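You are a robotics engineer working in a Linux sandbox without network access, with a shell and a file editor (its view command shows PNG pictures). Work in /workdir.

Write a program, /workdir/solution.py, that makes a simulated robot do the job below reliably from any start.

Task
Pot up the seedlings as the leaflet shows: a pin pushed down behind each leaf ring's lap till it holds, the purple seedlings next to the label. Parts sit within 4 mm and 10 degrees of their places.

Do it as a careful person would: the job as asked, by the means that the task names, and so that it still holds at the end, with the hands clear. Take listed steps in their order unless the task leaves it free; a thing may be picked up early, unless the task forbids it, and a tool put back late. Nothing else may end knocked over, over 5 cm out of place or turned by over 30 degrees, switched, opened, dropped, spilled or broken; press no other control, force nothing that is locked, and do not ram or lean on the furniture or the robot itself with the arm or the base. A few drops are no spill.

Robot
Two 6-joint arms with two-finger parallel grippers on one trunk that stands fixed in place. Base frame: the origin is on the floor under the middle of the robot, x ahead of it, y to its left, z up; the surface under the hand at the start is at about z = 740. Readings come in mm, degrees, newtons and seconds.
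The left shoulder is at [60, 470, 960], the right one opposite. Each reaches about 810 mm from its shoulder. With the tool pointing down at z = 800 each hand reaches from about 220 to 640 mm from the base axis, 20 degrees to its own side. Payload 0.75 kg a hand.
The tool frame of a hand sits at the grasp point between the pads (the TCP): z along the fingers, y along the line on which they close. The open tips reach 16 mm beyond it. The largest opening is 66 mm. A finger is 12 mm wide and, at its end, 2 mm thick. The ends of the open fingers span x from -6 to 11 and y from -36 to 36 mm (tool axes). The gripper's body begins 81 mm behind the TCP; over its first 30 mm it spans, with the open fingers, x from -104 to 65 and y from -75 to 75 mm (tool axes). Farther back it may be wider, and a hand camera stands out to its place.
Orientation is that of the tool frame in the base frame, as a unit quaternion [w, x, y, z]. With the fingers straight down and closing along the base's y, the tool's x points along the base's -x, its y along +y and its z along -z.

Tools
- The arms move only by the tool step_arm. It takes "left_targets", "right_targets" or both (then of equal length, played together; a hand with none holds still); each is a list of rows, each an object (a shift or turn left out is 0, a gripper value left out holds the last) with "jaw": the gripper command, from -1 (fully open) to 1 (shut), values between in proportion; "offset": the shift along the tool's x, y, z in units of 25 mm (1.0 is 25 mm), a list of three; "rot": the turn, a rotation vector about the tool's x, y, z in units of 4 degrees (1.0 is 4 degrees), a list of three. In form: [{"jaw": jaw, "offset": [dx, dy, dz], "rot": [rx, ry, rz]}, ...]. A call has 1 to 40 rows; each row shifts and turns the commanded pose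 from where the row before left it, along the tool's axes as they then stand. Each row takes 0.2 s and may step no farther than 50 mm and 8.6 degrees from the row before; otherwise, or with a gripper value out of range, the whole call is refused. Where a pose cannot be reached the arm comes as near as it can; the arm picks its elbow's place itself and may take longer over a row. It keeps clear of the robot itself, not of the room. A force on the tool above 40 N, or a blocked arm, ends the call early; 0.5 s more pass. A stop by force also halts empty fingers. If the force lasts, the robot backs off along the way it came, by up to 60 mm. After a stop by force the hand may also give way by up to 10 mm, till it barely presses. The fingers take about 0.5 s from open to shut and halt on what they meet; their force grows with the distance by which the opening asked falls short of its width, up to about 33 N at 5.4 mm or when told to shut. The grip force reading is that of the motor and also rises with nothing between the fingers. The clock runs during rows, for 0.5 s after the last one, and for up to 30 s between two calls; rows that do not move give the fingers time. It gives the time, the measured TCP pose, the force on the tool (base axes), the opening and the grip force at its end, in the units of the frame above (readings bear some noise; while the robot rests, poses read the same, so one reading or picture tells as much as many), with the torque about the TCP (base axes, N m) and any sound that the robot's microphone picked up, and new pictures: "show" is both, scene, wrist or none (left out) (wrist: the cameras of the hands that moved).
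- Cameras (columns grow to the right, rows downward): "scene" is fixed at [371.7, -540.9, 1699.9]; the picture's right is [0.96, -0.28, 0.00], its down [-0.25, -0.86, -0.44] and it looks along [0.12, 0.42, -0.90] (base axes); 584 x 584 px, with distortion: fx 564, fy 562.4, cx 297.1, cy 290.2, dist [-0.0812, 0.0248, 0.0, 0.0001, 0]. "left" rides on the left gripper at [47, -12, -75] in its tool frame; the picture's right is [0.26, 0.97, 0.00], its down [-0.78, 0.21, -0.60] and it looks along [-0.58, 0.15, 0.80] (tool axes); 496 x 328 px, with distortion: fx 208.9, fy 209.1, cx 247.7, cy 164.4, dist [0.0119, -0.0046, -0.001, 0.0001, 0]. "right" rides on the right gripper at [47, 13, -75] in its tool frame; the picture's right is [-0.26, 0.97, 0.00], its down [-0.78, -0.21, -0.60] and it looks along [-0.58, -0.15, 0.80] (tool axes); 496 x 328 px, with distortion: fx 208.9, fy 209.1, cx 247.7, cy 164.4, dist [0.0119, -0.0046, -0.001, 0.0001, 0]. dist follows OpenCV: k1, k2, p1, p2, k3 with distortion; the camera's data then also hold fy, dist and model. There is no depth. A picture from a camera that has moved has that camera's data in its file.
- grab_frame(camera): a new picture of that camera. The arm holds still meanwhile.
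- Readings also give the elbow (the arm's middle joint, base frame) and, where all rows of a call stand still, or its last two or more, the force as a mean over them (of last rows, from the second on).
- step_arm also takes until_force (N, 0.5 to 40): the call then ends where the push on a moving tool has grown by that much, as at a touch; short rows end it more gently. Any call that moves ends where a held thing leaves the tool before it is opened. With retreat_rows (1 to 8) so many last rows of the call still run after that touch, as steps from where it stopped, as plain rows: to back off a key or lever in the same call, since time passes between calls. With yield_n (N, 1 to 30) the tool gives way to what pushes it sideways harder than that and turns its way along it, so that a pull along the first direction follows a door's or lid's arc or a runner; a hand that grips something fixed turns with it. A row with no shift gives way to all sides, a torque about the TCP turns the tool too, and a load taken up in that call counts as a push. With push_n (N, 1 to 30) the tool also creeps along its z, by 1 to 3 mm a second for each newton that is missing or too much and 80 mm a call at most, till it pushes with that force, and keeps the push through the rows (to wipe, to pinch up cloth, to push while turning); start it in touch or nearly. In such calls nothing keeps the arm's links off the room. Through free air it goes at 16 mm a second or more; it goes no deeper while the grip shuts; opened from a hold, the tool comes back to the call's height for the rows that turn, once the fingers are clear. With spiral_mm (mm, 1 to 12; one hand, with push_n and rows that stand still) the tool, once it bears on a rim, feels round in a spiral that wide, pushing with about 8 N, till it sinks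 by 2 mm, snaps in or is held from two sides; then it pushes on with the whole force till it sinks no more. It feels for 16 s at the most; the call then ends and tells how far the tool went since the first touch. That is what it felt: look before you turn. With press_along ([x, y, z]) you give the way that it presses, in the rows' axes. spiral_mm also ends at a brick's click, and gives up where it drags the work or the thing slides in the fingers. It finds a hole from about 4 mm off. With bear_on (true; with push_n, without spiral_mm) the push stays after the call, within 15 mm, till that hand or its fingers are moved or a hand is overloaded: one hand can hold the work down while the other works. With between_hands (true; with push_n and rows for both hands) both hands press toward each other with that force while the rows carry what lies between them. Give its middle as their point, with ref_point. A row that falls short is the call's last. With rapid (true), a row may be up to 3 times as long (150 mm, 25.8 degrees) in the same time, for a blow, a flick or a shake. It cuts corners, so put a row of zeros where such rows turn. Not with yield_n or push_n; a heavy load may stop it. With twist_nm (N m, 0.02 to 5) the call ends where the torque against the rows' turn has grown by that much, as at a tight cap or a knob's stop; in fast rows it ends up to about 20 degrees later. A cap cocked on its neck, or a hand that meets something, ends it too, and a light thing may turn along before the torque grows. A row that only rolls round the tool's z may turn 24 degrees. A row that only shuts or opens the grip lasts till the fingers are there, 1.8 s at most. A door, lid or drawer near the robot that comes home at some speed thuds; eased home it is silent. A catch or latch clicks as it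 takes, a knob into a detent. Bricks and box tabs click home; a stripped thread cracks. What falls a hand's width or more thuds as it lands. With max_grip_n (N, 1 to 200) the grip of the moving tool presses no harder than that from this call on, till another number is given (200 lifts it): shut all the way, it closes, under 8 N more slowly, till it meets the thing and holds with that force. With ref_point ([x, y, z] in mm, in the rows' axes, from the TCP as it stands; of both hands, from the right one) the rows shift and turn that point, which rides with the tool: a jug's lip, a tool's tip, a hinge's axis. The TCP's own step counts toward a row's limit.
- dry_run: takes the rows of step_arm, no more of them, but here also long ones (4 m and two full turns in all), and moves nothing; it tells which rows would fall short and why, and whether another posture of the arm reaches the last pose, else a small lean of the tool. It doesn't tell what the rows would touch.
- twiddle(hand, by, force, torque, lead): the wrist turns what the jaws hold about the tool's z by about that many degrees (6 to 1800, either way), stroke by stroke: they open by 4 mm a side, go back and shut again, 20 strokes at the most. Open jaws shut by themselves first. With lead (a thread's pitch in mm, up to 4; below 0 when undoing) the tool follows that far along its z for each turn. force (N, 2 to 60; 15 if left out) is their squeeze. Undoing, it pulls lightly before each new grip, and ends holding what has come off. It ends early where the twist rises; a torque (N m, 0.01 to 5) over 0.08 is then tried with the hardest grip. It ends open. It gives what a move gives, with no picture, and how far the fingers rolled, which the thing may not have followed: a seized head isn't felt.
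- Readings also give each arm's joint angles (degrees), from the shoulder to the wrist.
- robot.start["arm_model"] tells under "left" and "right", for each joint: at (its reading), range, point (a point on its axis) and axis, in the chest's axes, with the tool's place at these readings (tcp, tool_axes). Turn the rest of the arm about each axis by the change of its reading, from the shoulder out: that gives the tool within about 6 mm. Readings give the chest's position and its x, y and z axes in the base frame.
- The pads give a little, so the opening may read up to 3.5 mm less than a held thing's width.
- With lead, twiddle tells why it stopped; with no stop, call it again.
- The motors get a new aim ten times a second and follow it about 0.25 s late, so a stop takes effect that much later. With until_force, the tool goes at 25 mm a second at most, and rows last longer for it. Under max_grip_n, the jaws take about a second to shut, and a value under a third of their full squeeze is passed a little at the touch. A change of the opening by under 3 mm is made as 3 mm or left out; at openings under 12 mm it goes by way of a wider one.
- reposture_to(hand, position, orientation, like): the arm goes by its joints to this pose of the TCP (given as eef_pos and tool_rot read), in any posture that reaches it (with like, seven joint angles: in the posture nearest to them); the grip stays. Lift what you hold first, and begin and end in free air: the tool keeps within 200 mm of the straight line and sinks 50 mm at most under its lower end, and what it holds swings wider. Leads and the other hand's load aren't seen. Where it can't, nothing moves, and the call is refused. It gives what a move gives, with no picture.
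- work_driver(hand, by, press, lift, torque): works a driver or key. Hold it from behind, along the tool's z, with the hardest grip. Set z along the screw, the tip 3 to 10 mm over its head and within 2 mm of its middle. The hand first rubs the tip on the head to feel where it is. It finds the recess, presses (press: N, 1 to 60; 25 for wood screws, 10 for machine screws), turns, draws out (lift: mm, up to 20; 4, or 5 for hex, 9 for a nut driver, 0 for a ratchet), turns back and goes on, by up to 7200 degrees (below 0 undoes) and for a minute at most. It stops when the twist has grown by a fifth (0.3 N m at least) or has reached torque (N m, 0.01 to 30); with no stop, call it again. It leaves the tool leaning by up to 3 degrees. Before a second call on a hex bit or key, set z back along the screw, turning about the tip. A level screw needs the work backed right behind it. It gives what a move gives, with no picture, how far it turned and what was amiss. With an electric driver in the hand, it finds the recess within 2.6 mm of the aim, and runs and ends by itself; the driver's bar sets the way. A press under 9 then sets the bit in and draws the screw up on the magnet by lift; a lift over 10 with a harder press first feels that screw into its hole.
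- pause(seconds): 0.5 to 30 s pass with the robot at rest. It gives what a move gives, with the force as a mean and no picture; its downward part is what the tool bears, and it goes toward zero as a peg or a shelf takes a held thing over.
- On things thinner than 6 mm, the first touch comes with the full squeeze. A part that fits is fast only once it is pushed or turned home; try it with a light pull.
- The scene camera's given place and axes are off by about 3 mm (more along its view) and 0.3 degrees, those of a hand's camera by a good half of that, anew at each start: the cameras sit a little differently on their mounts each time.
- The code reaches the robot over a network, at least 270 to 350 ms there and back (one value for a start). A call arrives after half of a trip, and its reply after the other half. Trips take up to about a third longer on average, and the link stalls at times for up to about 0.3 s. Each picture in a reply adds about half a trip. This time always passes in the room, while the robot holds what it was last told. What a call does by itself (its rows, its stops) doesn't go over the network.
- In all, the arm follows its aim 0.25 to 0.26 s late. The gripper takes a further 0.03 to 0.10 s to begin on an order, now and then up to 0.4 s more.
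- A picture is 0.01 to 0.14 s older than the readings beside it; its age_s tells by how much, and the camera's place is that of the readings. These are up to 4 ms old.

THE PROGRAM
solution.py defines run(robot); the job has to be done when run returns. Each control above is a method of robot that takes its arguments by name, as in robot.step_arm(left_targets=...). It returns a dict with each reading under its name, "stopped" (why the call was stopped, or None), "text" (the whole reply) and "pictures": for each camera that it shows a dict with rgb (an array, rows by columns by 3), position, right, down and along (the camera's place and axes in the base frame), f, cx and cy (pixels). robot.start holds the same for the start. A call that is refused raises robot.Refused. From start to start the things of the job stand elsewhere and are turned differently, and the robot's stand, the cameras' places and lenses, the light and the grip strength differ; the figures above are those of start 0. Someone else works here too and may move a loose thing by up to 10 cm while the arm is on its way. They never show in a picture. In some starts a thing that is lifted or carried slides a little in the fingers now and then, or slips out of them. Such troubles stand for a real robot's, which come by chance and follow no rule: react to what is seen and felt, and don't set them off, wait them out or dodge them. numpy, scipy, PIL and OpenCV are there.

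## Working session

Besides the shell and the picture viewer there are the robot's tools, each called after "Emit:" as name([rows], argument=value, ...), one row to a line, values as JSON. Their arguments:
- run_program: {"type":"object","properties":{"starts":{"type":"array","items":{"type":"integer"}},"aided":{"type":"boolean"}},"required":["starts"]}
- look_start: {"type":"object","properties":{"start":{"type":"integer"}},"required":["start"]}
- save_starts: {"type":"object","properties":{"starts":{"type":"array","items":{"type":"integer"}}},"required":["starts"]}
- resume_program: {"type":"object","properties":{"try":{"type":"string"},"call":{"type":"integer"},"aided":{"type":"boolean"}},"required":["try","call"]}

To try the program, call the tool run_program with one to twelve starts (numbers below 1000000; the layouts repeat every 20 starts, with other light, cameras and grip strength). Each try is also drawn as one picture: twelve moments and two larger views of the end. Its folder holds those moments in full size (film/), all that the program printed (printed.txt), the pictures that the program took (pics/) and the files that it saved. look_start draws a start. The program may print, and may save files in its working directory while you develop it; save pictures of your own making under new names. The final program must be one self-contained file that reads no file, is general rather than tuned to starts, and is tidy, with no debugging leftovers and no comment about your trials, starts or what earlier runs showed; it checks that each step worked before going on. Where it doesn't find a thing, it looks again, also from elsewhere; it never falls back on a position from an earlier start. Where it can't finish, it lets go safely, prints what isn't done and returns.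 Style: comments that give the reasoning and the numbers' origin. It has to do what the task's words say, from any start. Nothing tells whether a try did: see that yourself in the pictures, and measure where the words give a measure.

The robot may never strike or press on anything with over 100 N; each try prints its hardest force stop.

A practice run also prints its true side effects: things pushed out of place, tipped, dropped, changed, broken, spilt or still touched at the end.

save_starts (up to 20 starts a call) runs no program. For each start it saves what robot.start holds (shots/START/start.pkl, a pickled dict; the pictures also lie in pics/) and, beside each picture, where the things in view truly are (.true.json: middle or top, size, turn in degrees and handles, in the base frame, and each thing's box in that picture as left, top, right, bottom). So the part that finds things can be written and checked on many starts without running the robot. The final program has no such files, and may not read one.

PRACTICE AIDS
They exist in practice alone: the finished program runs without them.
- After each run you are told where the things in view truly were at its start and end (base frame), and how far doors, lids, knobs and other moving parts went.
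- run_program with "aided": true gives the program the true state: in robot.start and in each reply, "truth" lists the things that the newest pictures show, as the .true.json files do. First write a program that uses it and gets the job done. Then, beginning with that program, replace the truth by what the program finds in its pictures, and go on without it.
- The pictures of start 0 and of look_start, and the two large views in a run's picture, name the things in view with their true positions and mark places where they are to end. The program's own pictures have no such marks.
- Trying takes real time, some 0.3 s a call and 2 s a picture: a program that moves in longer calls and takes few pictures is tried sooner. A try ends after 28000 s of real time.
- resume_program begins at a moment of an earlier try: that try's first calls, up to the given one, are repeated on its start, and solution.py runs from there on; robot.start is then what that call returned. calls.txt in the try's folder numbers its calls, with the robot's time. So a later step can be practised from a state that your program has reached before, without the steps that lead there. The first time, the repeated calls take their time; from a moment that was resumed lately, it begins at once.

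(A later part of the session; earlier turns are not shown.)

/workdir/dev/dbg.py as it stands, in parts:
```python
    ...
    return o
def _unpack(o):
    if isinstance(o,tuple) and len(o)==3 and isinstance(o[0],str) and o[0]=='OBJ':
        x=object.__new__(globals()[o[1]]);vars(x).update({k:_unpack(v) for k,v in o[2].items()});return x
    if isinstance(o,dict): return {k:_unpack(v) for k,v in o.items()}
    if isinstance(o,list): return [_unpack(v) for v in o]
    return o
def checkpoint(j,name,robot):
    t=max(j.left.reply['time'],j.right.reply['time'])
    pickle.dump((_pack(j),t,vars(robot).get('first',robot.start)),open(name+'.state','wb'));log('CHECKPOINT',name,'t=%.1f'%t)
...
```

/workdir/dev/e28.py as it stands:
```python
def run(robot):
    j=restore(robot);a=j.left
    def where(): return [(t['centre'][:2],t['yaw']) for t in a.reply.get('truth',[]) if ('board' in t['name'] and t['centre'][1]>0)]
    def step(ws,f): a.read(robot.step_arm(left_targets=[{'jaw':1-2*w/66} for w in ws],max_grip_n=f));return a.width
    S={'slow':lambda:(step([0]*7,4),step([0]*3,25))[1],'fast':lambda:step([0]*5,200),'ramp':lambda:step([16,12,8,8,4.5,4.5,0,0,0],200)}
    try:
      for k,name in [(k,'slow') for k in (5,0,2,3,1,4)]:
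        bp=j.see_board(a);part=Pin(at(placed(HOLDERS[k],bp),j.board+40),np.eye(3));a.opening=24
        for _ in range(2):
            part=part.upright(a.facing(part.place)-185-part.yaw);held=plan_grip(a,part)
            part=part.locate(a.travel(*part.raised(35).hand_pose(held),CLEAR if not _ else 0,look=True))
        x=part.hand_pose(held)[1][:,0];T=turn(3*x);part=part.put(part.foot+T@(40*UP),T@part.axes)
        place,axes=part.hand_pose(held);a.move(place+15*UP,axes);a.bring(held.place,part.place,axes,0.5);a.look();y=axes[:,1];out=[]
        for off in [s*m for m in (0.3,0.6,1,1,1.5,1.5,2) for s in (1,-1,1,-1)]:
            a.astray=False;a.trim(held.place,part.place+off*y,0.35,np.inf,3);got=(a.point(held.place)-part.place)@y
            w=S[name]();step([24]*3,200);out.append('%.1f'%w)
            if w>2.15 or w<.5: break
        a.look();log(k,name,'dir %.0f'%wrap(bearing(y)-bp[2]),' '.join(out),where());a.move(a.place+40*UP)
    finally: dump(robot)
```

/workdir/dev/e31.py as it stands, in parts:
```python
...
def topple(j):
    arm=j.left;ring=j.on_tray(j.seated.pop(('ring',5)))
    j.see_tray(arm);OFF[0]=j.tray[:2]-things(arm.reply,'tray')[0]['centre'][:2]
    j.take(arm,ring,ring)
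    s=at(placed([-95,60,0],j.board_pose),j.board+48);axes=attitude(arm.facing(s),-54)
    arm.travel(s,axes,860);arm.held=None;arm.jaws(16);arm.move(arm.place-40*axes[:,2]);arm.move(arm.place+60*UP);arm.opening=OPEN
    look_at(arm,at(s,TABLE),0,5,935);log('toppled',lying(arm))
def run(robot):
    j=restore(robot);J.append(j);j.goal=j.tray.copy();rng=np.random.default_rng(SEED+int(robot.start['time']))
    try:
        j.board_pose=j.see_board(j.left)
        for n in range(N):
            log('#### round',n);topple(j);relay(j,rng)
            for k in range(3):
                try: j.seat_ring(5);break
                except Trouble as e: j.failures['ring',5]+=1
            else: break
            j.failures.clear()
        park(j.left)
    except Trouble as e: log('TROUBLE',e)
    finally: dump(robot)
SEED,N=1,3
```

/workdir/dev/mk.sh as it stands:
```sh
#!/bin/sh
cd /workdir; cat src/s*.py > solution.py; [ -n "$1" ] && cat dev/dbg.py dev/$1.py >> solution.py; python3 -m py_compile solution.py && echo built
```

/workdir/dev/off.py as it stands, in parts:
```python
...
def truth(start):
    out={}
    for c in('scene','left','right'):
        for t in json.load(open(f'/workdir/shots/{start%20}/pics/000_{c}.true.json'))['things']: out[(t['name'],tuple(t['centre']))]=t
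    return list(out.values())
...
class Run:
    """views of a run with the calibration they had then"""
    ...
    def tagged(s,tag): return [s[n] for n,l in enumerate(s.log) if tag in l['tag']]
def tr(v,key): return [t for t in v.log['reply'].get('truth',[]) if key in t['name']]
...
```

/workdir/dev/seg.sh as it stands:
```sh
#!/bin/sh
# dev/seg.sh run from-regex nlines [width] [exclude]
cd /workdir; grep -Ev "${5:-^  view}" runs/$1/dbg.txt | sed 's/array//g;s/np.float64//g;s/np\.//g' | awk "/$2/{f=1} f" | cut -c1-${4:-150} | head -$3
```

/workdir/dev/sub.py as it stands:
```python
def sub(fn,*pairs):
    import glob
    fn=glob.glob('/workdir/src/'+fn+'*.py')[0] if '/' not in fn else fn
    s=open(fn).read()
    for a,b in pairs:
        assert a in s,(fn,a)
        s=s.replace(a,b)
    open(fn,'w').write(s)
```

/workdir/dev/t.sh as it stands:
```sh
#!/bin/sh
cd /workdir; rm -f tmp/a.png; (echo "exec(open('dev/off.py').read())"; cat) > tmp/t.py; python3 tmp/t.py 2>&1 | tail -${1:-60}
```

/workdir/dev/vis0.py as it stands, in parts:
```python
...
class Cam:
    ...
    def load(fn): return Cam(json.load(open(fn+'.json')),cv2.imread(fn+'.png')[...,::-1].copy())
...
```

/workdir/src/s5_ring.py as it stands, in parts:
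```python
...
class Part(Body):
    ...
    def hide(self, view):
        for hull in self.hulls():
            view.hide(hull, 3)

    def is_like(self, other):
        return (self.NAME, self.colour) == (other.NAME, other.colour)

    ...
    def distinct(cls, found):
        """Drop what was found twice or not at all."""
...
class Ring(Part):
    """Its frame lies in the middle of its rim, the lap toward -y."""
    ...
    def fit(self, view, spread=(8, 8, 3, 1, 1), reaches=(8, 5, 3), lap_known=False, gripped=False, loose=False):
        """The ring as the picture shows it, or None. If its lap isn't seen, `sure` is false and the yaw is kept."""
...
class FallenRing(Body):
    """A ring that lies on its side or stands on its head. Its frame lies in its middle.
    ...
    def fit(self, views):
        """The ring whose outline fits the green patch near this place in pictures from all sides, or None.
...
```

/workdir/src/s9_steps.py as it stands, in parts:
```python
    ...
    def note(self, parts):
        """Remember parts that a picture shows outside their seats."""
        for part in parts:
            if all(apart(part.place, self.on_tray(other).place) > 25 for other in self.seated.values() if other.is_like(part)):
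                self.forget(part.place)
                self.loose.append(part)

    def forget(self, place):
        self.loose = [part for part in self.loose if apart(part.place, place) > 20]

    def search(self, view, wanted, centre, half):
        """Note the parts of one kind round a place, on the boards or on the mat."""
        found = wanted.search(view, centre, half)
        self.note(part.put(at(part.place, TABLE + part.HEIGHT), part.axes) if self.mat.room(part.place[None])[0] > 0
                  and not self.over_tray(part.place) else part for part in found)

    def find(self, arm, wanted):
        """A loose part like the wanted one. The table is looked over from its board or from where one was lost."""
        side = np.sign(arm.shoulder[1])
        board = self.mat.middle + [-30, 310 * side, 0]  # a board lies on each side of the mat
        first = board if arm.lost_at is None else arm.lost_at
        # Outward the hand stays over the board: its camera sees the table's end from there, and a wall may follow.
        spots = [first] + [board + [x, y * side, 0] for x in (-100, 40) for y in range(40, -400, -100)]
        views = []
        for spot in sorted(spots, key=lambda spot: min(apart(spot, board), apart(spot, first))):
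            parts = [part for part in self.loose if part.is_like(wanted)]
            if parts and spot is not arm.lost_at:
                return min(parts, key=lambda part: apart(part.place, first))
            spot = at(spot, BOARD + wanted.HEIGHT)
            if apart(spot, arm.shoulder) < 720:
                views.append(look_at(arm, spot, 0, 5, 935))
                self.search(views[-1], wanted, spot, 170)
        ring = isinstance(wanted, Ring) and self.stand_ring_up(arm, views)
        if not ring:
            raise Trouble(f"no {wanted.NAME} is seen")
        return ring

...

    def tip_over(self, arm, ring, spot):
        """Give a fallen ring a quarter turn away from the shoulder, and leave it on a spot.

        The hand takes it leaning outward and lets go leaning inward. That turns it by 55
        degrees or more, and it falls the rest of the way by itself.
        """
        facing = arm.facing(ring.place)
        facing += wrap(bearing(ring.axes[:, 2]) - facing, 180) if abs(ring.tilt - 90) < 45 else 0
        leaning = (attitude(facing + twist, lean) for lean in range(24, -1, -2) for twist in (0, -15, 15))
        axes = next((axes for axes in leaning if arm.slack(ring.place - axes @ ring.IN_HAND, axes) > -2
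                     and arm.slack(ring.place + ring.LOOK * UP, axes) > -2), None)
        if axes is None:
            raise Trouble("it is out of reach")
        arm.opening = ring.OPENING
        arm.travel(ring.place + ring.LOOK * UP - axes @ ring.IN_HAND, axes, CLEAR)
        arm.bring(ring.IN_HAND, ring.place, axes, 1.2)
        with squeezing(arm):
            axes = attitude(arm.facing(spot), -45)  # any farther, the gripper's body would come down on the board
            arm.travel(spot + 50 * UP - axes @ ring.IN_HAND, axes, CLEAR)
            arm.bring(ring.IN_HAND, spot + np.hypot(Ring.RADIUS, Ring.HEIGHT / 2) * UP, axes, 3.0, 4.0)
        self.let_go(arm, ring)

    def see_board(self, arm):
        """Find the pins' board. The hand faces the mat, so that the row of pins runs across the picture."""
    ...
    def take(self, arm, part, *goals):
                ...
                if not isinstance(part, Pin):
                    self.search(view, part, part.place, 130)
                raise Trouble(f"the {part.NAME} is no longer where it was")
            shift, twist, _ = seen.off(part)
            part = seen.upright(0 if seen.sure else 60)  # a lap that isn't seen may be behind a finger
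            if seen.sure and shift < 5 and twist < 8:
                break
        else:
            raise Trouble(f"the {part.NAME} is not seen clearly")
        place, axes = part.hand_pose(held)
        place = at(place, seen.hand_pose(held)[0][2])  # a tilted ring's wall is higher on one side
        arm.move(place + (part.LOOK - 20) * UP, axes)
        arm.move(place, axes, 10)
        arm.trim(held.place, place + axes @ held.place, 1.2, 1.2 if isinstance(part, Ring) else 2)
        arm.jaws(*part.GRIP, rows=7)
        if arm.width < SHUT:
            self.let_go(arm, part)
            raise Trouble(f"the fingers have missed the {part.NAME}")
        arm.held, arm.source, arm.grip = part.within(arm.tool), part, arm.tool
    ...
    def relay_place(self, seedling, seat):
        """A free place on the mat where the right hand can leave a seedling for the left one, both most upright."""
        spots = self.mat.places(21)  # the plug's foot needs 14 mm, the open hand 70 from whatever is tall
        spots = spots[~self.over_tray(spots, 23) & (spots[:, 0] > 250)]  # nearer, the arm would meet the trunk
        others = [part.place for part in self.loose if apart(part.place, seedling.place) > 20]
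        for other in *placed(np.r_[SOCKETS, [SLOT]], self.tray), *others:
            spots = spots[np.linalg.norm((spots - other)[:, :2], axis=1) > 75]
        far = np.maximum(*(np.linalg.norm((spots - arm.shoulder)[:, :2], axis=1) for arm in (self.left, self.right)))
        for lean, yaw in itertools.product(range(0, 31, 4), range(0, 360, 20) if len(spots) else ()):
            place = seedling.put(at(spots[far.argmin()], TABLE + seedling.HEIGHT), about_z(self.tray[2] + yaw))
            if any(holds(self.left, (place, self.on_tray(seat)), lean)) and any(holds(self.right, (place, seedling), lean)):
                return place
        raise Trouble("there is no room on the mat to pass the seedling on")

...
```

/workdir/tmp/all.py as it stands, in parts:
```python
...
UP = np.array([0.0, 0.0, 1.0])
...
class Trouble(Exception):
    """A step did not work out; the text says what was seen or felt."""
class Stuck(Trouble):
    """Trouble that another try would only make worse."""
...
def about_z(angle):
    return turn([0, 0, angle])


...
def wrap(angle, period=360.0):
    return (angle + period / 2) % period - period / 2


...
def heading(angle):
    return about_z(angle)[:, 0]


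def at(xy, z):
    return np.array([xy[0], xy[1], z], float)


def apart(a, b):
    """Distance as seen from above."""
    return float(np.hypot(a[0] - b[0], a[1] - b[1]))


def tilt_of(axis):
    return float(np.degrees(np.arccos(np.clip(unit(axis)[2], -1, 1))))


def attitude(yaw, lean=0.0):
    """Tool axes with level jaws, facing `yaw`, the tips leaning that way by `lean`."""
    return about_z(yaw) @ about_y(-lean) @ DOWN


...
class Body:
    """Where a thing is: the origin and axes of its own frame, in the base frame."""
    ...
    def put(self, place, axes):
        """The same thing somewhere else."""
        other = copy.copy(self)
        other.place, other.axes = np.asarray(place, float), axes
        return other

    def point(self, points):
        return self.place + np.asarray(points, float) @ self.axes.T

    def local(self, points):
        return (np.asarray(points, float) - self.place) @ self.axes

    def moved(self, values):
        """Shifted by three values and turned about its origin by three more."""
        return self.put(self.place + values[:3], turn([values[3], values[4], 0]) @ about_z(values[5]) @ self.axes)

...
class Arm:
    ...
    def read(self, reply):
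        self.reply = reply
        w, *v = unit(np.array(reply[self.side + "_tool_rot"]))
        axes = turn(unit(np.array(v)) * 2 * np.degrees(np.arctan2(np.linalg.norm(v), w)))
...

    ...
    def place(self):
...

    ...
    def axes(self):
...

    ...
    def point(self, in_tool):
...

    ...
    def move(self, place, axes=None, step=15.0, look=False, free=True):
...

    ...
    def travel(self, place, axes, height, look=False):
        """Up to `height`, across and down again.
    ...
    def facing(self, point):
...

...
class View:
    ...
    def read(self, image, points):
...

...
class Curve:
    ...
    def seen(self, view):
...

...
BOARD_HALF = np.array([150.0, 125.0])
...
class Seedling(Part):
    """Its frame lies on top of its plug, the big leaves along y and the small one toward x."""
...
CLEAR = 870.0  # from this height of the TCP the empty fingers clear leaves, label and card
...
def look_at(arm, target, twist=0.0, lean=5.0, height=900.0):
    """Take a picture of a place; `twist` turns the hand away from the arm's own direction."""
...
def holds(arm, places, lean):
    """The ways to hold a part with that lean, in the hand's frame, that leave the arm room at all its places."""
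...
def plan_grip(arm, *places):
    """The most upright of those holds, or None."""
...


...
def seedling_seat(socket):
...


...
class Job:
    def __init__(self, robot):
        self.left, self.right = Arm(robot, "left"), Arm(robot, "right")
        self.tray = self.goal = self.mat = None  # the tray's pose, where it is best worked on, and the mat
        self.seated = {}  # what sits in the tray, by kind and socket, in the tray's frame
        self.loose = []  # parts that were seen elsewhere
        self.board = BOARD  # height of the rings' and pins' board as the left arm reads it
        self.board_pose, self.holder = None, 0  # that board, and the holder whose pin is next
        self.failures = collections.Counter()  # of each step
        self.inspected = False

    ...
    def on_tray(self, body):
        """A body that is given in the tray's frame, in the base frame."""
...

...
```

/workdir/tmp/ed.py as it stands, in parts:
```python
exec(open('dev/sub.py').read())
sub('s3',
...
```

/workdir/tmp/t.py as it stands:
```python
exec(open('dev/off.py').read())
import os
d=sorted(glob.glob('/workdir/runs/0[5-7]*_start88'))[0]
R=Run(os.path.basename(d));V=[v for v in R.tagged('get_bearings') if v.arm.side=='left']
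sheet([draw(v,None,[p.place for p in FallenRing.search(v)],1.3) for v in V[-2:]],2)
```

```bash
cd /workdir && python3 - <<'E'
exec(open('dev/sub.py').read())
s=open('src/s9_steps.py').read()
a=s.index('        ring = isinstance(wanted, Ring) and');b=s.index('    def tip_over')
s=s[:a]+'''        if not isinstance(wanted, Ring):
            raise Trouble(f"no {wanted.NAME} is seen")
        return self.stand_ring_up(arm, views)

    def without_seated(self, view):
        for part in self.seated.values():
            self.on_tray(part).hide(view)
        return view

    def stand_ring_up(self, arm, views):
        """Tip a fallen ring that those pictures show over until its lap is on top. Returns it as it then stands."""
        pose, self.upside_down = self.see_board(arm), []
        board = Body(at(pose, self.board), about_z(pose[2]))
        spot = board.point([-85, 60, 0])  # far from pins and card; the other rings have left by now
        for patch in Part.distinct(patch for view in views for patch in FallenRing.search(self.without_seated(view))):
            # The open hand keeps 50 mm from the card at the board's far end, and doesn't go out past the board.
            if (board.local(patch.place)[:2] > BOARD_HALF - [50, 0]).any() or apart(patch.place, arm.shoulder) > 680:
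                continue
            for _ in range(6):  # three quarter turns, and some that fail
                # Standing back by 60 mm, the camera sees the ring's ends at a slant.
                sides = [look_at(arm, patch.place - 60 * heading(arm.facing(patch.place) + twist), twist, 0, CLEAR)
                         for twist in (-130, -45, 45, 130)]
                upright = [ring for view in sides for ring in Ring.search(self.without_seated(view), patch.place, 40) if ring.sure]
                if len(upright) > 1:
                    return upright[0]
                ring = patch.fit(sides)
                if not ring:
                    break
                try:
                    self.tip_over(arm, ring, spot)
                except Trouble as trouble:
                    raise Stuck(f"a fallen ring can't be stood up: {trouble}") from trouble
                patch = patch.put(spot + Ring.RADIUS * UP, patch.axes)
        raise Trouble("no ring is seen")

'''+s[b:]
open('src/s9_steps.py','w').write(s)
sub('s9',('''        for part in parts:
            if all(apart(part.place, self.on_tray(other).place) > 25 for other in self.seated.values() if other.is_like(part)):
''','''        others = [*map(self.on_tray, self.seated.values()), *self.upside_down]
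        for part in parts:
            if all(apart(part.place, other.place) > 25 for other in others if other.is_like(part)):
'''),('''        else:
            raise Trouble(f"the {part.NAME} is not seen clearly")
''','''        else:
            if isinstance(part, Ring) and not seen.sure:
                self.forget(arm.lost_at)
                self.upside_down.append(part)
            raise Trouble(f"the {part.NAME} is not seen clearly")
'''))
sub('s8',('''        self.loose = []  # parts that were seen elsewhere
''','''        self.loose = []  # parts that were seen elsewhere
        self.upside_down = []  # rings that show no lap from any side, and are left until last
'''))
sub('dev/e31.py',("for k in range(3):","for k in range(4):"),("SEED,N=1,3","SEED,N=2,3"))
E
dev/mk.sh e31; grep -n " 1386\.\| 1385\." runs/091_start98/calls.txt; dev/t.sh <<'E'
R=Run('091');V=R.tagged('see_fallen')
for k in range(0,len(V),4):
    T=[t for t in tr(V[k+1],'ring') if t['tilt']>20][0]
    print(T['tilt'],[[(r.sure) for r in Ring.search(v,np.array(T['centre']),40)] for v in V[k:k+4]])
E
```

```text
built
422:422 1385.6 s step_arm
90 [[], [], [], []]
180 [[np.False_], [np.False_], [np.False_], [np.False_]]
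90 [[], [], [], []]
90 [[], [], [], []]
180 [[np.False_], [np.False_], [np.False_], [np.False_]]
90 [[], [], [], []]
90 [[], [], [], []]
180 [[np.False_], [], [], []]
```

Emit:
resume_program(try="079_start96", call=141, aided=true)

```text
start 96: the program ran to its end; ended at 446 s after 11 calls; force stops 0; side effects: none; picture: runs/092_start96/film.png
truly, at the start (base frame, mm): black potting tray middle [536.0, 40.0, 757.0], turned -103.0 degrees; rolled leaf ring middle [422.0, 410.0, 765.0], turned -77.0 degrees; green plug seedling middle [423.0, -177.0, 789.0], turned -137.0 degrees; rolled leaf ring middle [420.0, 334.0, 765.0], turned -132.0 degrees; green plug seedling middle [554.0, -241.0, 789.0], turned -86.0 degrees; rolled leaf ring middle [506.0, 405.0, 765.0], turned -32.0 degrees; green plug seedling middle [444.0, -328.0, 789.0], turned -86.0 degrees; rolled leaf ring middle [502.0, 329.0, 765.0], turned -87.0 degrees; purple plug seedling middle [548.0, -161.0, 789.0], turned -86.0 degrees; rolled leaf ring middle [588.0, 405.0, 765.0], turned -112.0 degrees; purple plug seedling middle [439.0, -248.0, 789.0], turned -86.0 degrees; rolled leaf ring middle [586.0, 325.0, 765.0], turned -57.0 degrees; purple plug seedling middle [559.0, -320.0, 789.0], turned -86.0 degrees; yellow row label middle [643.0, -215.0, 789.0], turned -86.0 degrees; parts board middle [523.0, -243.0, 754.0], turned -86.0 degrees; parts board middle [540.0, 336.0, 786.0], turned -92.0 degrees
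truly, at the end (base frame, mm): black potting tray middle [477.0, 106.0, 757.0], turned -179.0 degrees; rolled leaf ring middle [337.0, 406.0, 757.0], turned -96.0 degrees; green plug seedling middle [423.0, -177.0, 789.0], turned -137.0 degrees; rolled leaf ring middle [475.0, 154.0, 771.0], turned -179.0 degrees; green plug seedling middle [554.0, -241.0, 789.0], turned -86.0 degrees; rolled leaf ring middle [477.0, 84.0, 771.0], turned -180.0 degrees; green plug seedling middle [444.0, -328.0, 789.0], turned -86.0 degrees; rolled leaf ring middle [406.0, 84.0, 771.0], turned -180.0 degrees; purple plug seedling middle [548.0, -161.0, 789.0], turned -86.0 degrees; rolled leaf ring middle [405.0, 152.0, 771.0], turned -179.0 degrees; purple plug seedling middle [439.0, -248.0, 789.0], turned -86.0 degrees; rolled leaf ring middle [546.0, 84.0, 771.0], turned 178.0 degrees; purple plug seedling middle [559.0, -320.0, 789.0], turned -86.0 degrees; yellow row label middle [643.0, -215.0, 789.0], turned -86.0 degrees; palm rib pin middle [596.0, 249.0, 768.0], turned 178.0 degrees; palm rib pin middle [640.0, 247.0, 768.0], turned 178.0 degrees
```

```bash
cd /workdir && dev/seg.sh 092_start96 'round' 120 200 '^  view|bear|trim|track_tray|STOP.*left the tool|carry|ease|jaws (0|16|54|38)|^take|see_board|rings|^find \('
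```

```text
#### round 0
TROUBLE the left arm stopped: out of reach
```

```bash
cd /workdir && python3 - <<'E'
exec(open('dev/sub.py').read())
sub('dev/e31.py',("arm.move(arm.place-40*axes[:,2]);arm.move(arm.place+60*UP)","arm.move(arm.place+40*UP,attitude(arm.facing(s),-35))"),("[-95,60,0]","[-70,20,0]"),("j.board+48","j.board+40"),("arm.travel(s,axes,860)","arm.travel(s+20*UP,attitude(arm.facing(s),-40),860);arm.move(s,axes)"),("-54)","-52)"))
E
dev/mk.sh e31
```

```text
built
```

Emit:
resume_program(try="079_start96", call=141, aided=true)

```text
start 96: the program ran to its end; ended at 1042 s after 208 calls; force stops 0; side effects: none; picture: runs/093_start96/film.png
truly, at the start (base frame, mm): black potting tray middle [536.0, 40.0, 757.0], turned -103.0 degrees; rolled leaf ring middle [422.0, 410.0, 765.0], turned -77.0 degrees; green plug seedling middle [423.0, -177.0, 789.0], turned -137.0 degrees; rolled leaf ring middle [420.0, 334.0, 765.0], turned -132.0 degrees; green plug seedling middle [554.0, -241.0, 789.0], turned -86.0 degrees; rolled leaf ring middle [506.0, 405.0, 765.0], turned -32.0 degrees; green plug seedling middle [444.0, -328.0, 789.0], turned -86.0 degrees; rolled leaf ring middle [502.0, 329.0, 765.0], turned -87.0 degrees; purple plug seedling middle [548.0, -161.0, 789.0], turned -86.0 degrees; rolled leaf ring middle [588.0, 405.0, 765.0], turned -112.0 degrees; purple plug seedling middle [439.0, -248.0, 789.0], turned -86.0 degrees; rolled leaf ring middle [586.0, 325.0, 765.0], turned -57.0 degrees; purple plug seedling middle [559.0, -320.0, 789.0], turned -86.0 degrees; yellow row label middle [643.0, -215.0, 789.0], turned -86.0 degrees; parts board middle [523.0, -243.0, 754.0], turned -86.0 degrees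; parts board middle [540.0, 336.0, 786.0], turned -92.0 degrees
truly, at the end (base frame, mm): black potting tray middle [477.0, 106.0, 757.0], turned -179.0 degrees; rolled leaf ring middle [547.0, 155.0, 771.0], turned 179.0 degrees; green plug seedling middle [423.0, -177.0, 789.0], turned -137.0 degrees; rolled leaf ring middle [475.0, 154.0, 771.0], turned -179.0 degrees; green plug seedling middle [554.0, -241.0, 789.0], turned -86.0 degrees; rolled leaf ring middle [477.0, 84.0, 771.0], turned -180.0 degrees; green plug seedling middle [444.0, -328.0, 789.0], turned -86.0 degrees; rolled leaf ring middle [406.0, 84.0, 771.0], turned -180.0 degrees; purple plug seedling middle [548.0, -161.0, 789.0], turned -86.0 degrees; rolled leaf ring middle [405.0, 152.0, 771.0], turned -179.0 degrees; purple plug seedling middle [439.0, -248.0, 789.0], turned -86.0 degrees; rolled leaf ring middle [546.0, 84.0, 771.0], turned 178.0 degrees; purple plug seedling middle [559.0, -320.0, 789.0], turned -86.0 degrees; yellow row label middle [643.0, -215.0, 789.0], turned -86.0 degrees; palm rib pin middle [596.0, 249.0, 768.0], turned 178.0 degrees; palm rib pin middle [640.0, 247.0, 768.0], turned 178.0 degrees
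```

```bash
cd /workdir && dev/seg.sh 093_start96 'round' 120 200 '^  view|bear|trim|track_tray|STOP.*left the tool|carry|ease|jaws (0|16|54|38)|^take|see_board|rings|^find \('
```

```text
#### round 0
toppled []
LAID at [468.33 362.47 770.45] []
## ring 5 t=457
check ('ring', 5, (([-70.7, -45.2, 787.8]), 0.3, 0.8), 'true', ([547.0, 155.0, 771.0], -180.0, 0), 'tray', [([477.0, 106.0, 757.0], -179.0)])
#### round 1
toppled []
LAID at [372.75 320.21 770.68] []
## ring 5 t=547
check ('ring', 5, (([-71. , -45.2, 788.2]), 0.6, 1.2), 'true', ([547.0, 154.0, 771.0], -180.0, 0), 'tray', [([477.0, 106.0, 757.0], -179.0)])
#### round 2
toppled [([405.0, 393.0, 765.0], -58.0, 90)]
  jaws 34.8 -> 35.0 2.1 at [407. 393. 774.] lean 0
LAID at [417.04 330.75 770.72] [([427.0, 331.0, 765.0], 14.0, 90)]
## ring 5 t=700
fit (([426., 331., 767.]), (([424. , 332.5, 766.6]), 'axis', 15, 'tilt 89.1'), [([427.0, 331.0, 765.0], 14.0, 90)])
  jaws 34.8 -> 35.0 1.7 at [424. 331. 777.] lean 24
fit (([446., 403., 768.]), (([467.4, 400.3, 763. ]), 'axis', -82, 'tilt 7.6'), [([470.0, 397.0, 765.0], -32.0, 180)])
  jaws 34.8 -> 34.9 0.7 at [467. 400. 772.] lean 22
fit (([446., 403., 768.]), (([460.8, 400.4, 767. ]), 'axis', -8, 'tilt 91.7'), [([465.0, 398.0, 769.0], -10.0, 90)])
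  jaws 34.8 -> 34.4 1.3 at [461. 401. 778.] lean 22
stand_ring_up ((([453.7, 401.5, 780. ]), 90.6, 0.8), ([462.0, 399.0, 765.0], 91.0, 0))
check ('ring', 5, (([-71. , -45.1, 785.1]), -1.5, 1.3), 'true', ([547.0, 155.0, 771.0], 179.0, 0), 'tray', [([477.0, 106.0, 757.0], -179.0)])
```

```bash
cd /workdir && cat runs/084_start108/printed.txt; ls -d runs/*start88 runs/*start68 runs/*start48; for r in runs/07[0-9]_start8[0-9] runs/079_start9*; do echo $r $(grep "^take ('seedling" $r/dbg.txt | sed "s/.*lean \([0-9]*\).*/\1/" | tr '\n' ' ') $(grep relay_place $r/dbg.txt | head -1 | cut -c13-70); done | awk 'NF>3'; sed -n 1,30p src/s7*.py
```

```text
seedling 2: the seedling is out of the left arm's reach
seedling 2: the seedling is out of the left arm's reach
seedling 4: the seedling is out of the left arm's reach
All six seedlings are potted up, and the label is in.
runs/053_start48
runs/059_start48
runs/060_start48
runs/062_start68
runs/070_start88
runs/070_start85 0 0 0 0 4 4 0 0 0 0 0 0 (array([321.6, -3.5, 780. ]), -177.6, 0.0)
runs/070_start86 0 0 0 0 10 14 0 0 0 0 0 0 (array([363.8, -0.5, 780. ]), -178.4, 0.0)
runs/070_start87 0 0 1 0 10 0 0 0 0 0 0 0 (array([318. , 3.5, 780. ]), -178.5, 0.0)
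runs/070_start88 0 4 0 2 0 14 1 2 0 2 1 2 (array([319. , -45.7, 780. ]), -178.8, 0.0)
runs/070_start89 0 0 0 0 0 0 1 0 1 0 0 0 (array([269.9, -31.1, 780. ]), -179.3, 0.0)
runs/079_start84 0 1 0 0 0 5 0 0 0 0 0 1 (array([267.4, -48.6, 780. ]), -178.1, 0.0)
runs/079_start85 0 0 1 0 4 4 0 0 0 1 0 0 (array([318.6, -9.5, 780. ]), -177.1, 0.0)
runs/079_start87 0 0 0 1 9 0 0 0 1 0 0 0 (array([318.2, 3.5, 780. ]), -178.9, 0.0)
runs/079_start94 0 0 0 0 0 6 0 0 0 0 0 0 (array([319.7, -6.5, 780. ]), -179.8, 0.0)
runs/079_start95 1 0 0 0 0 4 0 1 1 1 0 0 (array([267. , -49.5, 780. ]), -178.1, 0.0)
runs/079_start96 0 1 0 1 0 16 0 0 0 0 0 4 (array([365.9, -7.1, 780. ]), -178.8, 0.0)
runs/079_start97 0 0 0 0 0 3 0 0 0 1 0 0 (array([270. , -47.7, 780. ]), -178.4, 0.0)
runs/079_start98 0 0 0 1 0 4 0 0 1 1 0 1 (array([266.9, -50.4, 780. ]), -177.7, 0.0)
runs/079_start99 0 0 1 0 0 7 1 0 0 0 0 1 (array([267.3, -49. , 780. ]), -178.8, 0.0)
def leaf_outline(centre, half_axes, slopes):
    flat = circle((0, 0, 0), 1, 20)[:, :2] * half_axes
    return centre + np.c_[flat, flat @ slopes]


class Seedling(Part):
    """Its frame lies on top of its plug, the big leaves along y and the small one toward x."""

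    NAME, HEIGHT, RADII, PERIOD = "seedling", 40.0, (13.7, 16.35), 360  # the plug tapers toward its foot
    IN_HAND = np.array([3.5, 0.0, 7.5])  # the tips reach 9 mm down the plug
    FACINGS = (90, -90, 75, 105, -75, -105, 60, 120, -60, -120)  # the fingers pass between the big leaves
    OPENING, GRIP, CARRY = 48.0, (0.0, 6), 892.0  # the soft plug gives by 4 mm at that
    LOOK, HOVERS = 62.0, (62.0, 42.0)
    LEAVES = (leaf_outline((0, 14.8, 33.7), (8.3, 9), (0, 0.28)), leaf_outline((0, -15, 34.3), (8, 9), (0, -0.34)),
              leaf_outline((5.6, 1.8, 35.2), (3.4, 4.7), (1.5, 0.3)))

    def __init__(self, place, axes, colour, potted=False):
        super().__init__(place, axes)
        self.colour, self.potted = colour, potted
        if potted:  # a ring covers all but 6 mm of the plug, for the camera and for the fingers
            self.IN_HAND = self.IN_HAND + 4 * UP
            # From the tray's front, the camera also sees the ring's lap.
            self.FACINGS = [facing for facing in self.FACINGS if facing > 0]

    def hulls(self):
        plug = np.r_[circle((0, 0, -self.HEIGHT), self.RADII[0], 16), circle((0, 0, 0), self.RADII[1], 16)]
        return [self.point(plug), self.point(np.concatenate([*self.LEAVES, [[0, 0, 0]]]))]

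    def plug_outline(self, eye):
        """The plug's outline as seen from a place, in its own frame, counterclockwise."""
```

```bash
cd /workdir && cat dev/pics.py; ls runs/084_start108/pics/*.png | sed 's/.*\///;s/.png//;s/_left/L/;s/_right/R/' | tail -130 | tr '\n' ' '; sed -n 30,100p src/s7*.py
```

```text
import sys,glob,cv2,json,numpy as np
run,a,b=sys.argv[1],int(sys.argv[2]),int(sys.argv[3]);sc=float(sys.argv[4]) if len(sys.argv)>4 else 0.66;cols=int(sys.argv[5]) if len(sys.argv)>5 else 4
ims=[]
for f in sorted(glob.glob(f'/workdir/runs/{run}/pics/*.png')):
    n=int(f.split('/')[-1][:3])
    if a<=n<=b:
        im=cv2.resize(cv2.imread(f),None,fx=sc,fy=sc,interpolation=cv2.INTER_AREA if sc<1 else cv2.INTER_CUBIC);j=json.load(open(f[:-3]+'json'))
        cv2.putText(im,f"{n} {np.round(j['position']).astype(int)}",(3,14),0,.45,(0,255,255));ims.append(im)
while len(ims)%cols: ims.append(np.zeros_like(ims[0]))
cv2.imwrite('/workdir/tmp/a.png',np.vstack([np.hstack(ims[i:i+cols]) for i in range(0,len(ims),cols)]));print(len(ims))
140L 141L 143L 144L 148L 150L 157L 158L 164L 165L 176L 177L 178L 180L 185L 186L 202L 211L 213L 214L 215L 221L 222L 235L 242L 244L 245L 251L 252L 269L 276L 278L 279L 285L 287L 310L 319L 321L 322L 330L 331L 346L 354L 356L 357L 362L 363L 375L 381L 383L 385R 386R 390R 395R 397L 401L 402L 413L 415R 421R 426R 428L 429L 430L 432R 438R 442R 444L 445L 446L 449R 454R 458R 460L 468L 469L 474L 476R 477R 478R 479R 480R 481R 486R 490R 492L 496L 497L 503L 505R 511R 515R 517L 519L 520L 522R 526R 530R 532L 539L 540L 548L 550R 554R 559R 561L 567L 568L 575L 577R 583R 587R 589L 593L 594L 604L 607R 608R 609R 614R 615R 635R 637R 639L 641L 642L 643L 644L 645L 646L         """The plug's outline as seen from a place, in its own frame, counterclockwise."""
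        (low, high), foot, eye = self.RADII, np.array([0, 0, -self.HEIGHT]), self.local(eye)
        near = bearing(eye)
        half = np.degrees(np.arccos(min((high + (high - low) * eye[2] / self.HEIGHT) / np.hypot(*eye[:2]), 1)))
        top = arc((0, 0, 0), high, near + 180, 175 - half, 30)
        if half < 25:
            return [top]
        bottom = arc(foot, low, near, half, 14)
        return [top, line(top[-1], bottom[0], 6), bottom, line(bottom[-1], top[0], 6)]

    def fit(self, view, spread=(8, 8, 3, 1, 1, 20), reaches=(9, 6, 4, 2.5, 2), gripped=False, loose=False):
        """The seedling as the outlines of its big leaves and its plug show it, or None."""
        spread = (8, 8, 8, 12, 12, 20) if loose else spread
        tint, plug = view.tint(self.colour), self.plug_outline(view.eye)
        plug = plug[:1] if self.potted else plug
        # The plug is darker than wood, and redder than mat, tray or ring.
        on_wood = view.read(view.wood(), self.point(np.concatenate(plug) * [1.4, 1.4, 1])).mean() > 0.4
        soil = 1.5 * view.greenness + view.light * on_wood
        bare = view.free * (cv2.dilate(tint, np.ones((5, 5))) < 10)
        front = view.whole if gripped else None  # the leaves are then in front of the fingers

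        def outline(values):
            shaped = [self.moved(values).squashed(points, view, values[6] / 30) for points in (*self.LEAVES[:2], *plug)]
            return ([Curve(points, tint, "fall", 6, front) for points in shaped[:2]]
                    + [Curve(points, soil, "rise", 6, bare) for points in shaped[2:]])

        squash, doubt = (31 - view.width, 1.5) if gripped else (0.0, 0.01)
        fit = Fit(view, outline, np.r_[np.zeros(6), squash], [*spread, doubt], reaches)
        seedling = self.moved(fit.values)
        seedling.match, (plug_share, plug_seen) = fit, fit.share_of(2, 2 + len(plug))
        leafy = all((view.read(tint, seedling.point((leaf + leaf.mean(0)) / 2)) > 5).mean() > 0.5 for leaf in self.LEAVES[:2])
        return seedling if leafy and fit.share_of(0, 2)[0] > 0.25 and plug_share * plug_seen >= 8 else None

    def fit_held(self, view):
        return self.fit(view, (3, 3, 3, 3, 3, 4), gripped=True)

    def small_leaf(self, view):
        return view.read(view.tint(self.colour), self.point((self.LEAVES[2] + self.LEAVES[2].mean(0)) / 2)).mean()

    @classmethod
    def search(cls, view, centre, half, level=BOARD):
        """Upright seedlings round a place: two leaves of one colour, 30 mm apart."""
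        found, yaws = [], np.arange(0, 180, 10)
        x, y = np.meshgrid(*[np.arange(-15, 16) * 2.0] * 2, indexing="ij")
        for colour in "green", "purple":
            leafy, seen, grid = view.plan((view.tint(colour) > 12).astype(np.float32), centre, level + 74, half, 2.0)
            scores = []
            for c, s, _ in map(heading, yaws):
                off = np.hypot(c * x + s * y, np.abs(c * y - s * x) - 15)
                scores.append(local_mean(leafy, seen, off < 7, 0.9) - local_mean(leafy, seen, (off > 11) & (off < 15), 0.5))
            for k, i, j in peaks(np.where(np.array(scores) > 0.45, scores, np.nan), 6, (37, 15, 15)):
                seedling = cls(at(grid[i, j], level + cls.HEIGHT), about_z(yaws[k]), colour).fit(view, reaches=(5, 3, 2))
                if seedling and seedling.match.share > 0.45:  # overexposed, the label's plate looks green, too
                    found.append(max(seedling, seedling.upright(180), key=lambda way: way.small_leaf(view)))
        return cls.distinct(found)


class Label(Part):
    """Its frame lies in the middle of its upper edge, x along the plate. Both faces are alike."""

    NAME, HEIGHT, PERIOD, MOST_LEAN = "label", 82.0, 180, 50
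    # Held by the middle of its plate, its point stays in the picture even if the hand leans far.
    IN_HAND, PIVOT = np.array([2.5, 0.0, 9.0]), -14 * UP
    FACINGS = (90,)  # held by its edges, so that the hand may lean as far as the reach asks for
    OPENING, GRIP, CARRY = OPEN, (0.0, 6), 930.0
    LOOK = 40.0
    SIDE = np.array([[0, 0, -82], [2, 0, -82], [7.1, 0, -74], [7.1, 0, -58], [7.1, 0, -31.7], [27.7, 0, -31.7], [27.7, 0, 0]])
    OUTLINE = np.r_[SIDE, SIDE[::-1] * [-1, 1, 1]]

    def hulls(self):
        pieces = self.OUTLINE[5:9], self.OUTLINE[np.abs(self.OUTLINE[:, 0]) < 8]  # plate and stem
```

```bash
cd /workdir && python3 dev/pics.py 084_start108 415 460 0.66 4
```

```text
16
```

View /workdir/tmp/a.png

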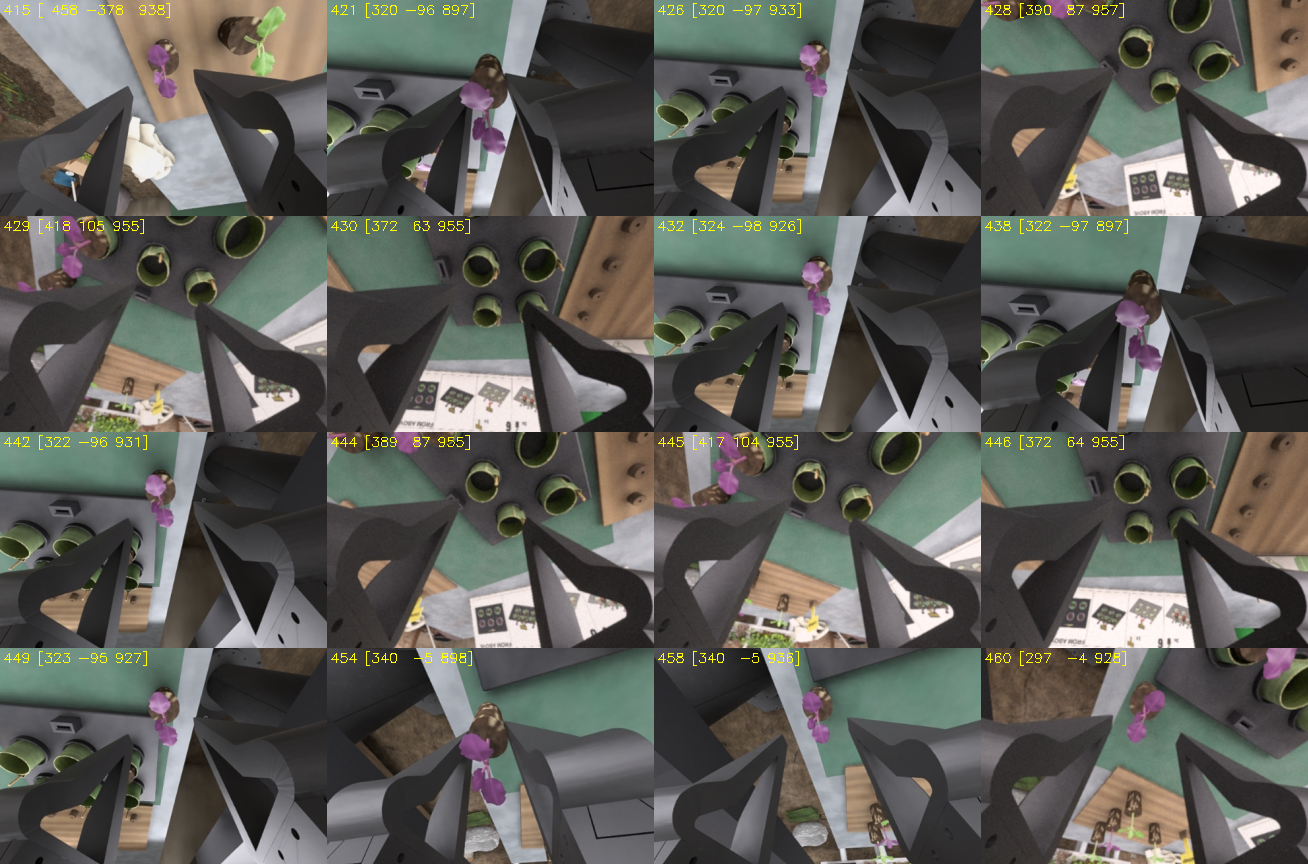

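```bash
cd /workdir && cat > tmp/relay_test.py <<'E'
import os
src=open('dev/dbg.py').read();exec(src[src.index('def _unpack'):src.index('def checkpoint')])
seen=set();rng=np.random.default_rng(0)
for f in sorted(glob.glob('runs/0[5-7]*/pin.state'))[::-1]:
    st=int(f.split('start')[1].split('/')[0])%20
    if st in seen: continue
    seen.add(st);s=pickle.load(open(f,'rb'));j=_unpack(s[0]);j.loose=[];bad=n=fail=0;L=[];Rr=[]
    for t in [t for t in truth(st) if 'seedling' in t['name']]:
        c='purple' if 'purple' in t['name'] else 'green'
        for k in range(3):
            seat=seedling_seat(k+3*(c=='green'))
            src_=Seedling(at(t['centre'],788),about_z(t['yaw']),c)
            try: p=j.relay_place(src_,seat)
            except Trouble: fail+=1;continue
            Rr.append(tilt_of(-plan_grip(j.right,src_,p).axes[2]))
            for d in -7,7:
                h=plan_grip(j.left,p.moved([rng.normal()*3,-4,0,0,0,d]),j.on_tray(seat));n+=1;bad+=h is None
                if h: L.append(tilt_of(-h.axes[2]))
    print(st,'none',fail,'marginal',bad,'of',n,'lean L max %.0f mean %.1f R max %.0f mean %.1f'%(max(L),np.mean(L),max(Rr),np.mean(Rr)))
E
dev/t.sh < tmp/relay_test.py > tmp/r1.txt; python3 - <<'E'
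exec(open('dev/sub.py').read())
sub('s9',('''            if any(holds(self.left, (place, self.on_tray(seat)), lean)) and any(holds(self.right, (place, seedling), lean)):
''','''            # A single hold might be lost if the seedling turns a little as it is set down.
            choice = list(holds(self.left, (place, self.on_tray(seat)), lean))
            if len(choice) > 1 and any(holds(self.right, (place, seedling), lean)):
'''))
E
dev/t.sh < tmp/relay_test.py > tmp/r2.txt; paste tmp/r1.txt tmp/r2.txt
```

```text
19 none 0 marginal 0 of 36 lean L max 4 mean 0.7 R max 0 mean 0.0	19 none 0 marginal 0 of 36 lean L max 4 mean 0.7 R max 0 mean 0.0
18 none 0 marginal 0 of 36 lean L max 4 mean 0.7 R max 0 mean 0.0	18 none 0 marginal 0 of 36 lean L max 4 mean 0.7 R max 0 mean 0.0
17 none 0 marginal 0 of 36 lean L max 4 mean 0.7 R max 0 mean 0.0	17 none 0 marginal 0 of 36 lean L max 4 mean 0.7 R max 0 mean 0.0
16 none 0 marginal 0 of 36 lean L max 16 mean 3.4 R max 4 mean 0.7	16 none 0 marginal 0 of 36 lean L max 16 mean 3.4 R max 4 mean 0.7
15 none 0 marginal 0 of 36 lean L max 4 mean 0.7 R max 0 mean 0.0	15 none 0 marginal 0 of 36 lean L max 4 mean 0.7 R max 0 mean 0.0
14 none 0 marginal 0 of 36 lean L max 6 mean 1.0 R max 0 mean 0.0	14 none 0 marginal 0 of 36 lean L max 6 mean 1.0 R max 0 mean 0.0
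7 none 0 marginal 0 of 36 lean L max 0 mean 0.0 R max 8 mean 1.3	7 none 0 marginal 0 of 36 lean L max 0 mean 0.0 R max 8 mean 1.3
5 none 0 marginal 0 of 36 lean L max 4 mean 0.7 R max 4 mean 0.7	5 none 0 marginal 0 of 36 lean L max 4 mean 0.7 R max 4 mean 0.7
4 none 0 marginal 0 of 36 lean L max 4 mean 0.7 R max 0 mean 0.0	4 none 0 marginal 0 of 36 lean L max 4 mean 0.7 R max 0 mean 0.0
13 none 0 marginal 0 of 36 lean L max 16 mean 9.1 R max 0 mean 0.0	13 none 0 marginal 0 of 36 lean L max 16 mean 9.1 R max 0 mean 0.0
12 none 0 marginal 0 of 36 lean L max 8 mean 1.3 R max 0 mean 0.0	12 none 0 marginal 0 of 36 lean L max 8 mean 1.3 R max 0 mean 0.0
11 none 0 marginal 0 of 36 lean L max 0 mean 0.0 R max 0 mean 0.0	11 none 0 marginal 0 of 36 lean L max 0 mean 0.0 R max 0 mean 0.0
9 none 0 marginal 0 of 36 lean L max 0 mean 0.0 R max 0 mean 0.0	9 none 0 marginal 0 of 36 lean L max 0 mean 0.0 R max 0 mean 0.0
8 none 0 marginal 0 of 36 lean L max 12 mean 5.3 R max 0 mean 0.0	8 none 0 marginal 0 of 36 lean L max 12 mean 5.3 R max 0 mean 0.0
6 none 0 marginal 0 of 36 lean L max 14 mean 2.3 R max 10 mean 1.7	6 none 0 marginal 0 of 36 lean L max 14 mean 2.3 R max 10 mean 1.7
3 none 0 marginal 0 of 36 lean L max 6 mean 1.0 R max 0 mean 0.0	3 none 0 marginal 0 of 36 lean L max 6 mean 1.0 R max 0 mean 0.0
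2 none 0 marginal 0 of 36 lean L max 4 mean 0.7 R max 0 mean 0.0	2 none 0 marginal 0 of 36 lean L max 4 mean 0.7 R max 0 mean 0.0
1 none 0 marginal 0 of 36 lean L max 4 mean 0.7 R max 0 mean 0.0	1 none 0 marginal 0 of 36 lean L max 4 mean 0.7 R max 0 mean 0.0
0 none 0 marginal 0 of 36 lean L max 10 mean 1.8 R max 0 mean 0.0	0 none 0 marginal 0 of 36 lean L max 10 mean 1.8 R max 0 mean 0.0
10 none 0 marginal 0 of 36 lean L max 8 mean 7.5 R max 0 mean 0.0	10 none 0 marginal 0 of 36 lean L max 8 mean 7.5 R max 0 mean 0.0
```

```bash
cd /workdir && cat > tmp/relay_test2.py <<'E'
src=open('dev/dbg.py').read();exec(src[src.index('def _unpack'):src.index('def checkpoint')])
j=_unpack(pickle.load(open('runs/070_start88/pin.state','rb'))[0]);j.loose=[];e=j.left.error.copy()
t=[t for t in truth(8) if 'purple' in t['name']][1];src_=Seedling(at(t['centre'],788),about_z(t['yaw']),'purple');seat=seedling_seat(1);out=[]
for dy in range(-12,15,2):
    j.left.error=e+np.r_[np.zeros(7),dy,0];p=j.relay_place(src_,seat)
    out.append((dy,round(wrap(p.yaw-j.tray[2])),sum(plan_grip(j.left,p.moved([0,-4,0,0,0,d]),j.on_tray(seat)) is None for d in(-5,0,5))))
print(out)
E
python3 - <<'E'
exec(open('dev/sub.py').read())
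sub('s9',('''            # A single hold might be lost if the seedling turns a little as it is set down.
            choice = list(holds(self.left, (place, self.on_tray(seat)), lean))
            if len(choice) > 1 and any(holds(self.right, (place, seedling), lean)):
''','''            if any(holds(self.left, (place, self.on_tray(seat)), lean)) and any(holds(self.right, (place, seedling), lean)):
'''))
E
dev/t.sh < tmp/relay_test2.py
python3 - <<'E'
exec(open('dev/sub.py').read())
sub('s9',('''            if any(holds(self.left, (place, self.on_tray(seat)), lean)) and any(holds(self.right, (place, seedling), lean)):
''','''            farther = place.put(place.place + 6 * heading(self.left.facing(place.place)), place.axes)  # as it may land
            if any(holds(self.left, (farther, self.on_tray(seat)), lean)) and any(holds(self.right, (place, seedling), lean)):
'''))
E
dev/t.sh < tmp/relay_test2.py;  dev/t.sh < tmp/relay_test.py | diff - tmp/r1.txt; dev/mk.sh
```

```text
[(-12, 0, 0), (-10, 0, 0), (-8, 0, 0), (-6, 80, 0), (-4, 100, 0), (-2, 140, 2), (0, 0, 0), (2, 0, 0), (4, 0, 0), (6, 0, 0), (8, 40, 0), (10, 0, 0), (12, 0, 0), (14, 0, 0)]
[(-12, 80, 0), (-10, 120, 0), (-8, 140, 0), (-6, 0, 0), (-4, 0, 0), (-2, 0, 0), (0, 0, 0), (2, 0, 0), (4, 0, 0), (6, 0, 0), (8, 0, 0), (10, 0, 0), (12, 0, 0), (14, 0, 0)]
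4c4
< 16 none 0 marginal 0 of 36 lean L max 16 mean 3.3 R max 4 mean 0.7
---
> 16 none 0 marginal 0 of 36 lean L max 16 mean 3.4 R max 4 mean 0.7
19c19
< 0 none 0 marginal 0 of 36 lean L max 10 mean 1.7 R max 0 mean 0.0
---
> 0 none 0 marginal 0 of 36 lean L max 10 mean 1.8 R max 0 mean 0.0
built
```

Emit:
run_program(starts=[102])

```text
start 102: the program ran to its end; ended at 1242 s after 427 calls; force stops 0; side effects: none; picture: runs/094_start102/film.png
truly, at the start (base frame, mm): black potting tray middle [452.0, 42.0, 757.0], turned -115.0 degrees; rolled leaf ring middle [317.0, 441.0, 765.0], turned -75.0 degrees; green plug seedling middle [349.0, -185.0, 789.0], turned -88.0 degrees; rolled leaf ring middle [318.0, 366.0, 765.0], turned -130.0 degrees; green plug seedling middle [466.0, -261.0, 789.0], turned -88.0 degrees; rolled leaf ring middle [401.0, 440.0, 765.0], turned -30.0 degrees; green plug seedling middle [339.0, -335.0, 789.0], turned 109.0 degrees; rolled leaf ring middle [400.0, 364.0, 765.0], turned -85.0 degrees; purple plug seedling middle [464.0, -181.0, 789.0], turned -88.0 degrees; rolled leaf ring middle [483.0, 443.0, 765.0], turned -110.0 degrees; purple plug seedling middle [351.0, -265.0, 789.0], turned -88.0 degrees; rolled leaf ring middle [484.0, 362.0, 765.0], turned -55.0 degrees; purple plug seedling middle [469.0, -341.0, 789.0], turned -88.0 degrees; yellow row label middle [557.0, -239.0, 789.0], turned -88.0 degrees; palm rib pin middle [320.0, 287.0, 768.0], turned 180.0 degrees; palm rib pin middle [364.0, 287.0, 768.0], turned 180.0 degrees
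truly, at the end (base frame, mm): black potting tray middle [384.0, 69.0, 757.0], turned -179.0 degrees; rolled leaf ring middle [452.0, 119.0, 771.0], turned -180.0 degrees; green plug seedling middle [349.0, -185.0, 789.0], turned -88.0 degrees; rolled leaf ring middle [491.0, 272.0, 772.0], turned 149.0 degrees; green plug seedling middle [466.0, -261.0, 789.0], turned -88.0 degrees; rolled leaf ring middle [454.0, 48.0, 771.0], turned -178.0 degrees; green plug seedling middle [339.0, -335.0, 789.0], turned 109.0 degrees; rolled leaf ring middle [313.0, 46.0, 771.0], turned -177.0 degrees; purple plug seedling middle [464.0, -181.0, 789.0], turned -88.0 degrees; rolled leaf ring middle [312.0, 116.0, 771.0], turned -178.0 degrees; purple plug seedling middle [351.0, -265.0, 789.0], turned -88.0 degrees; rolled leaf ring middle [384.0, 46.0, 771.0], turned -179.0 degrees; purple plug seedling middle [469.0, -341.0, 789.0], turned -88.0 degrees; yellow row label middle [557.0, -239.0, 789.0], turned -88.0 degrees; palm rib pin middle [311.0, 134.0, 787.0], turned -144.0 degrees; palm rib pin middle [497.0, 281.0, 794.0], turned 156.0 degrees
pin 5: the pin has gone down outside the lap
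pin 5: the ring sits 15.3 mm and 4 degrees off
ring 5: the ring is no longer where it was
ring 5: no ring is seen
ring 5: no ring is seen
ring 5: no ring is seen
ring 5: no ring is seen
ring 5: no ring is seen
Giving up: no ring is seen
Not done: ring 5, pin 5, pin 6, seedling 1, seedling 2, seedling 3, seedling 4, seedling 5, seedling 6, label 1, last look 1
```

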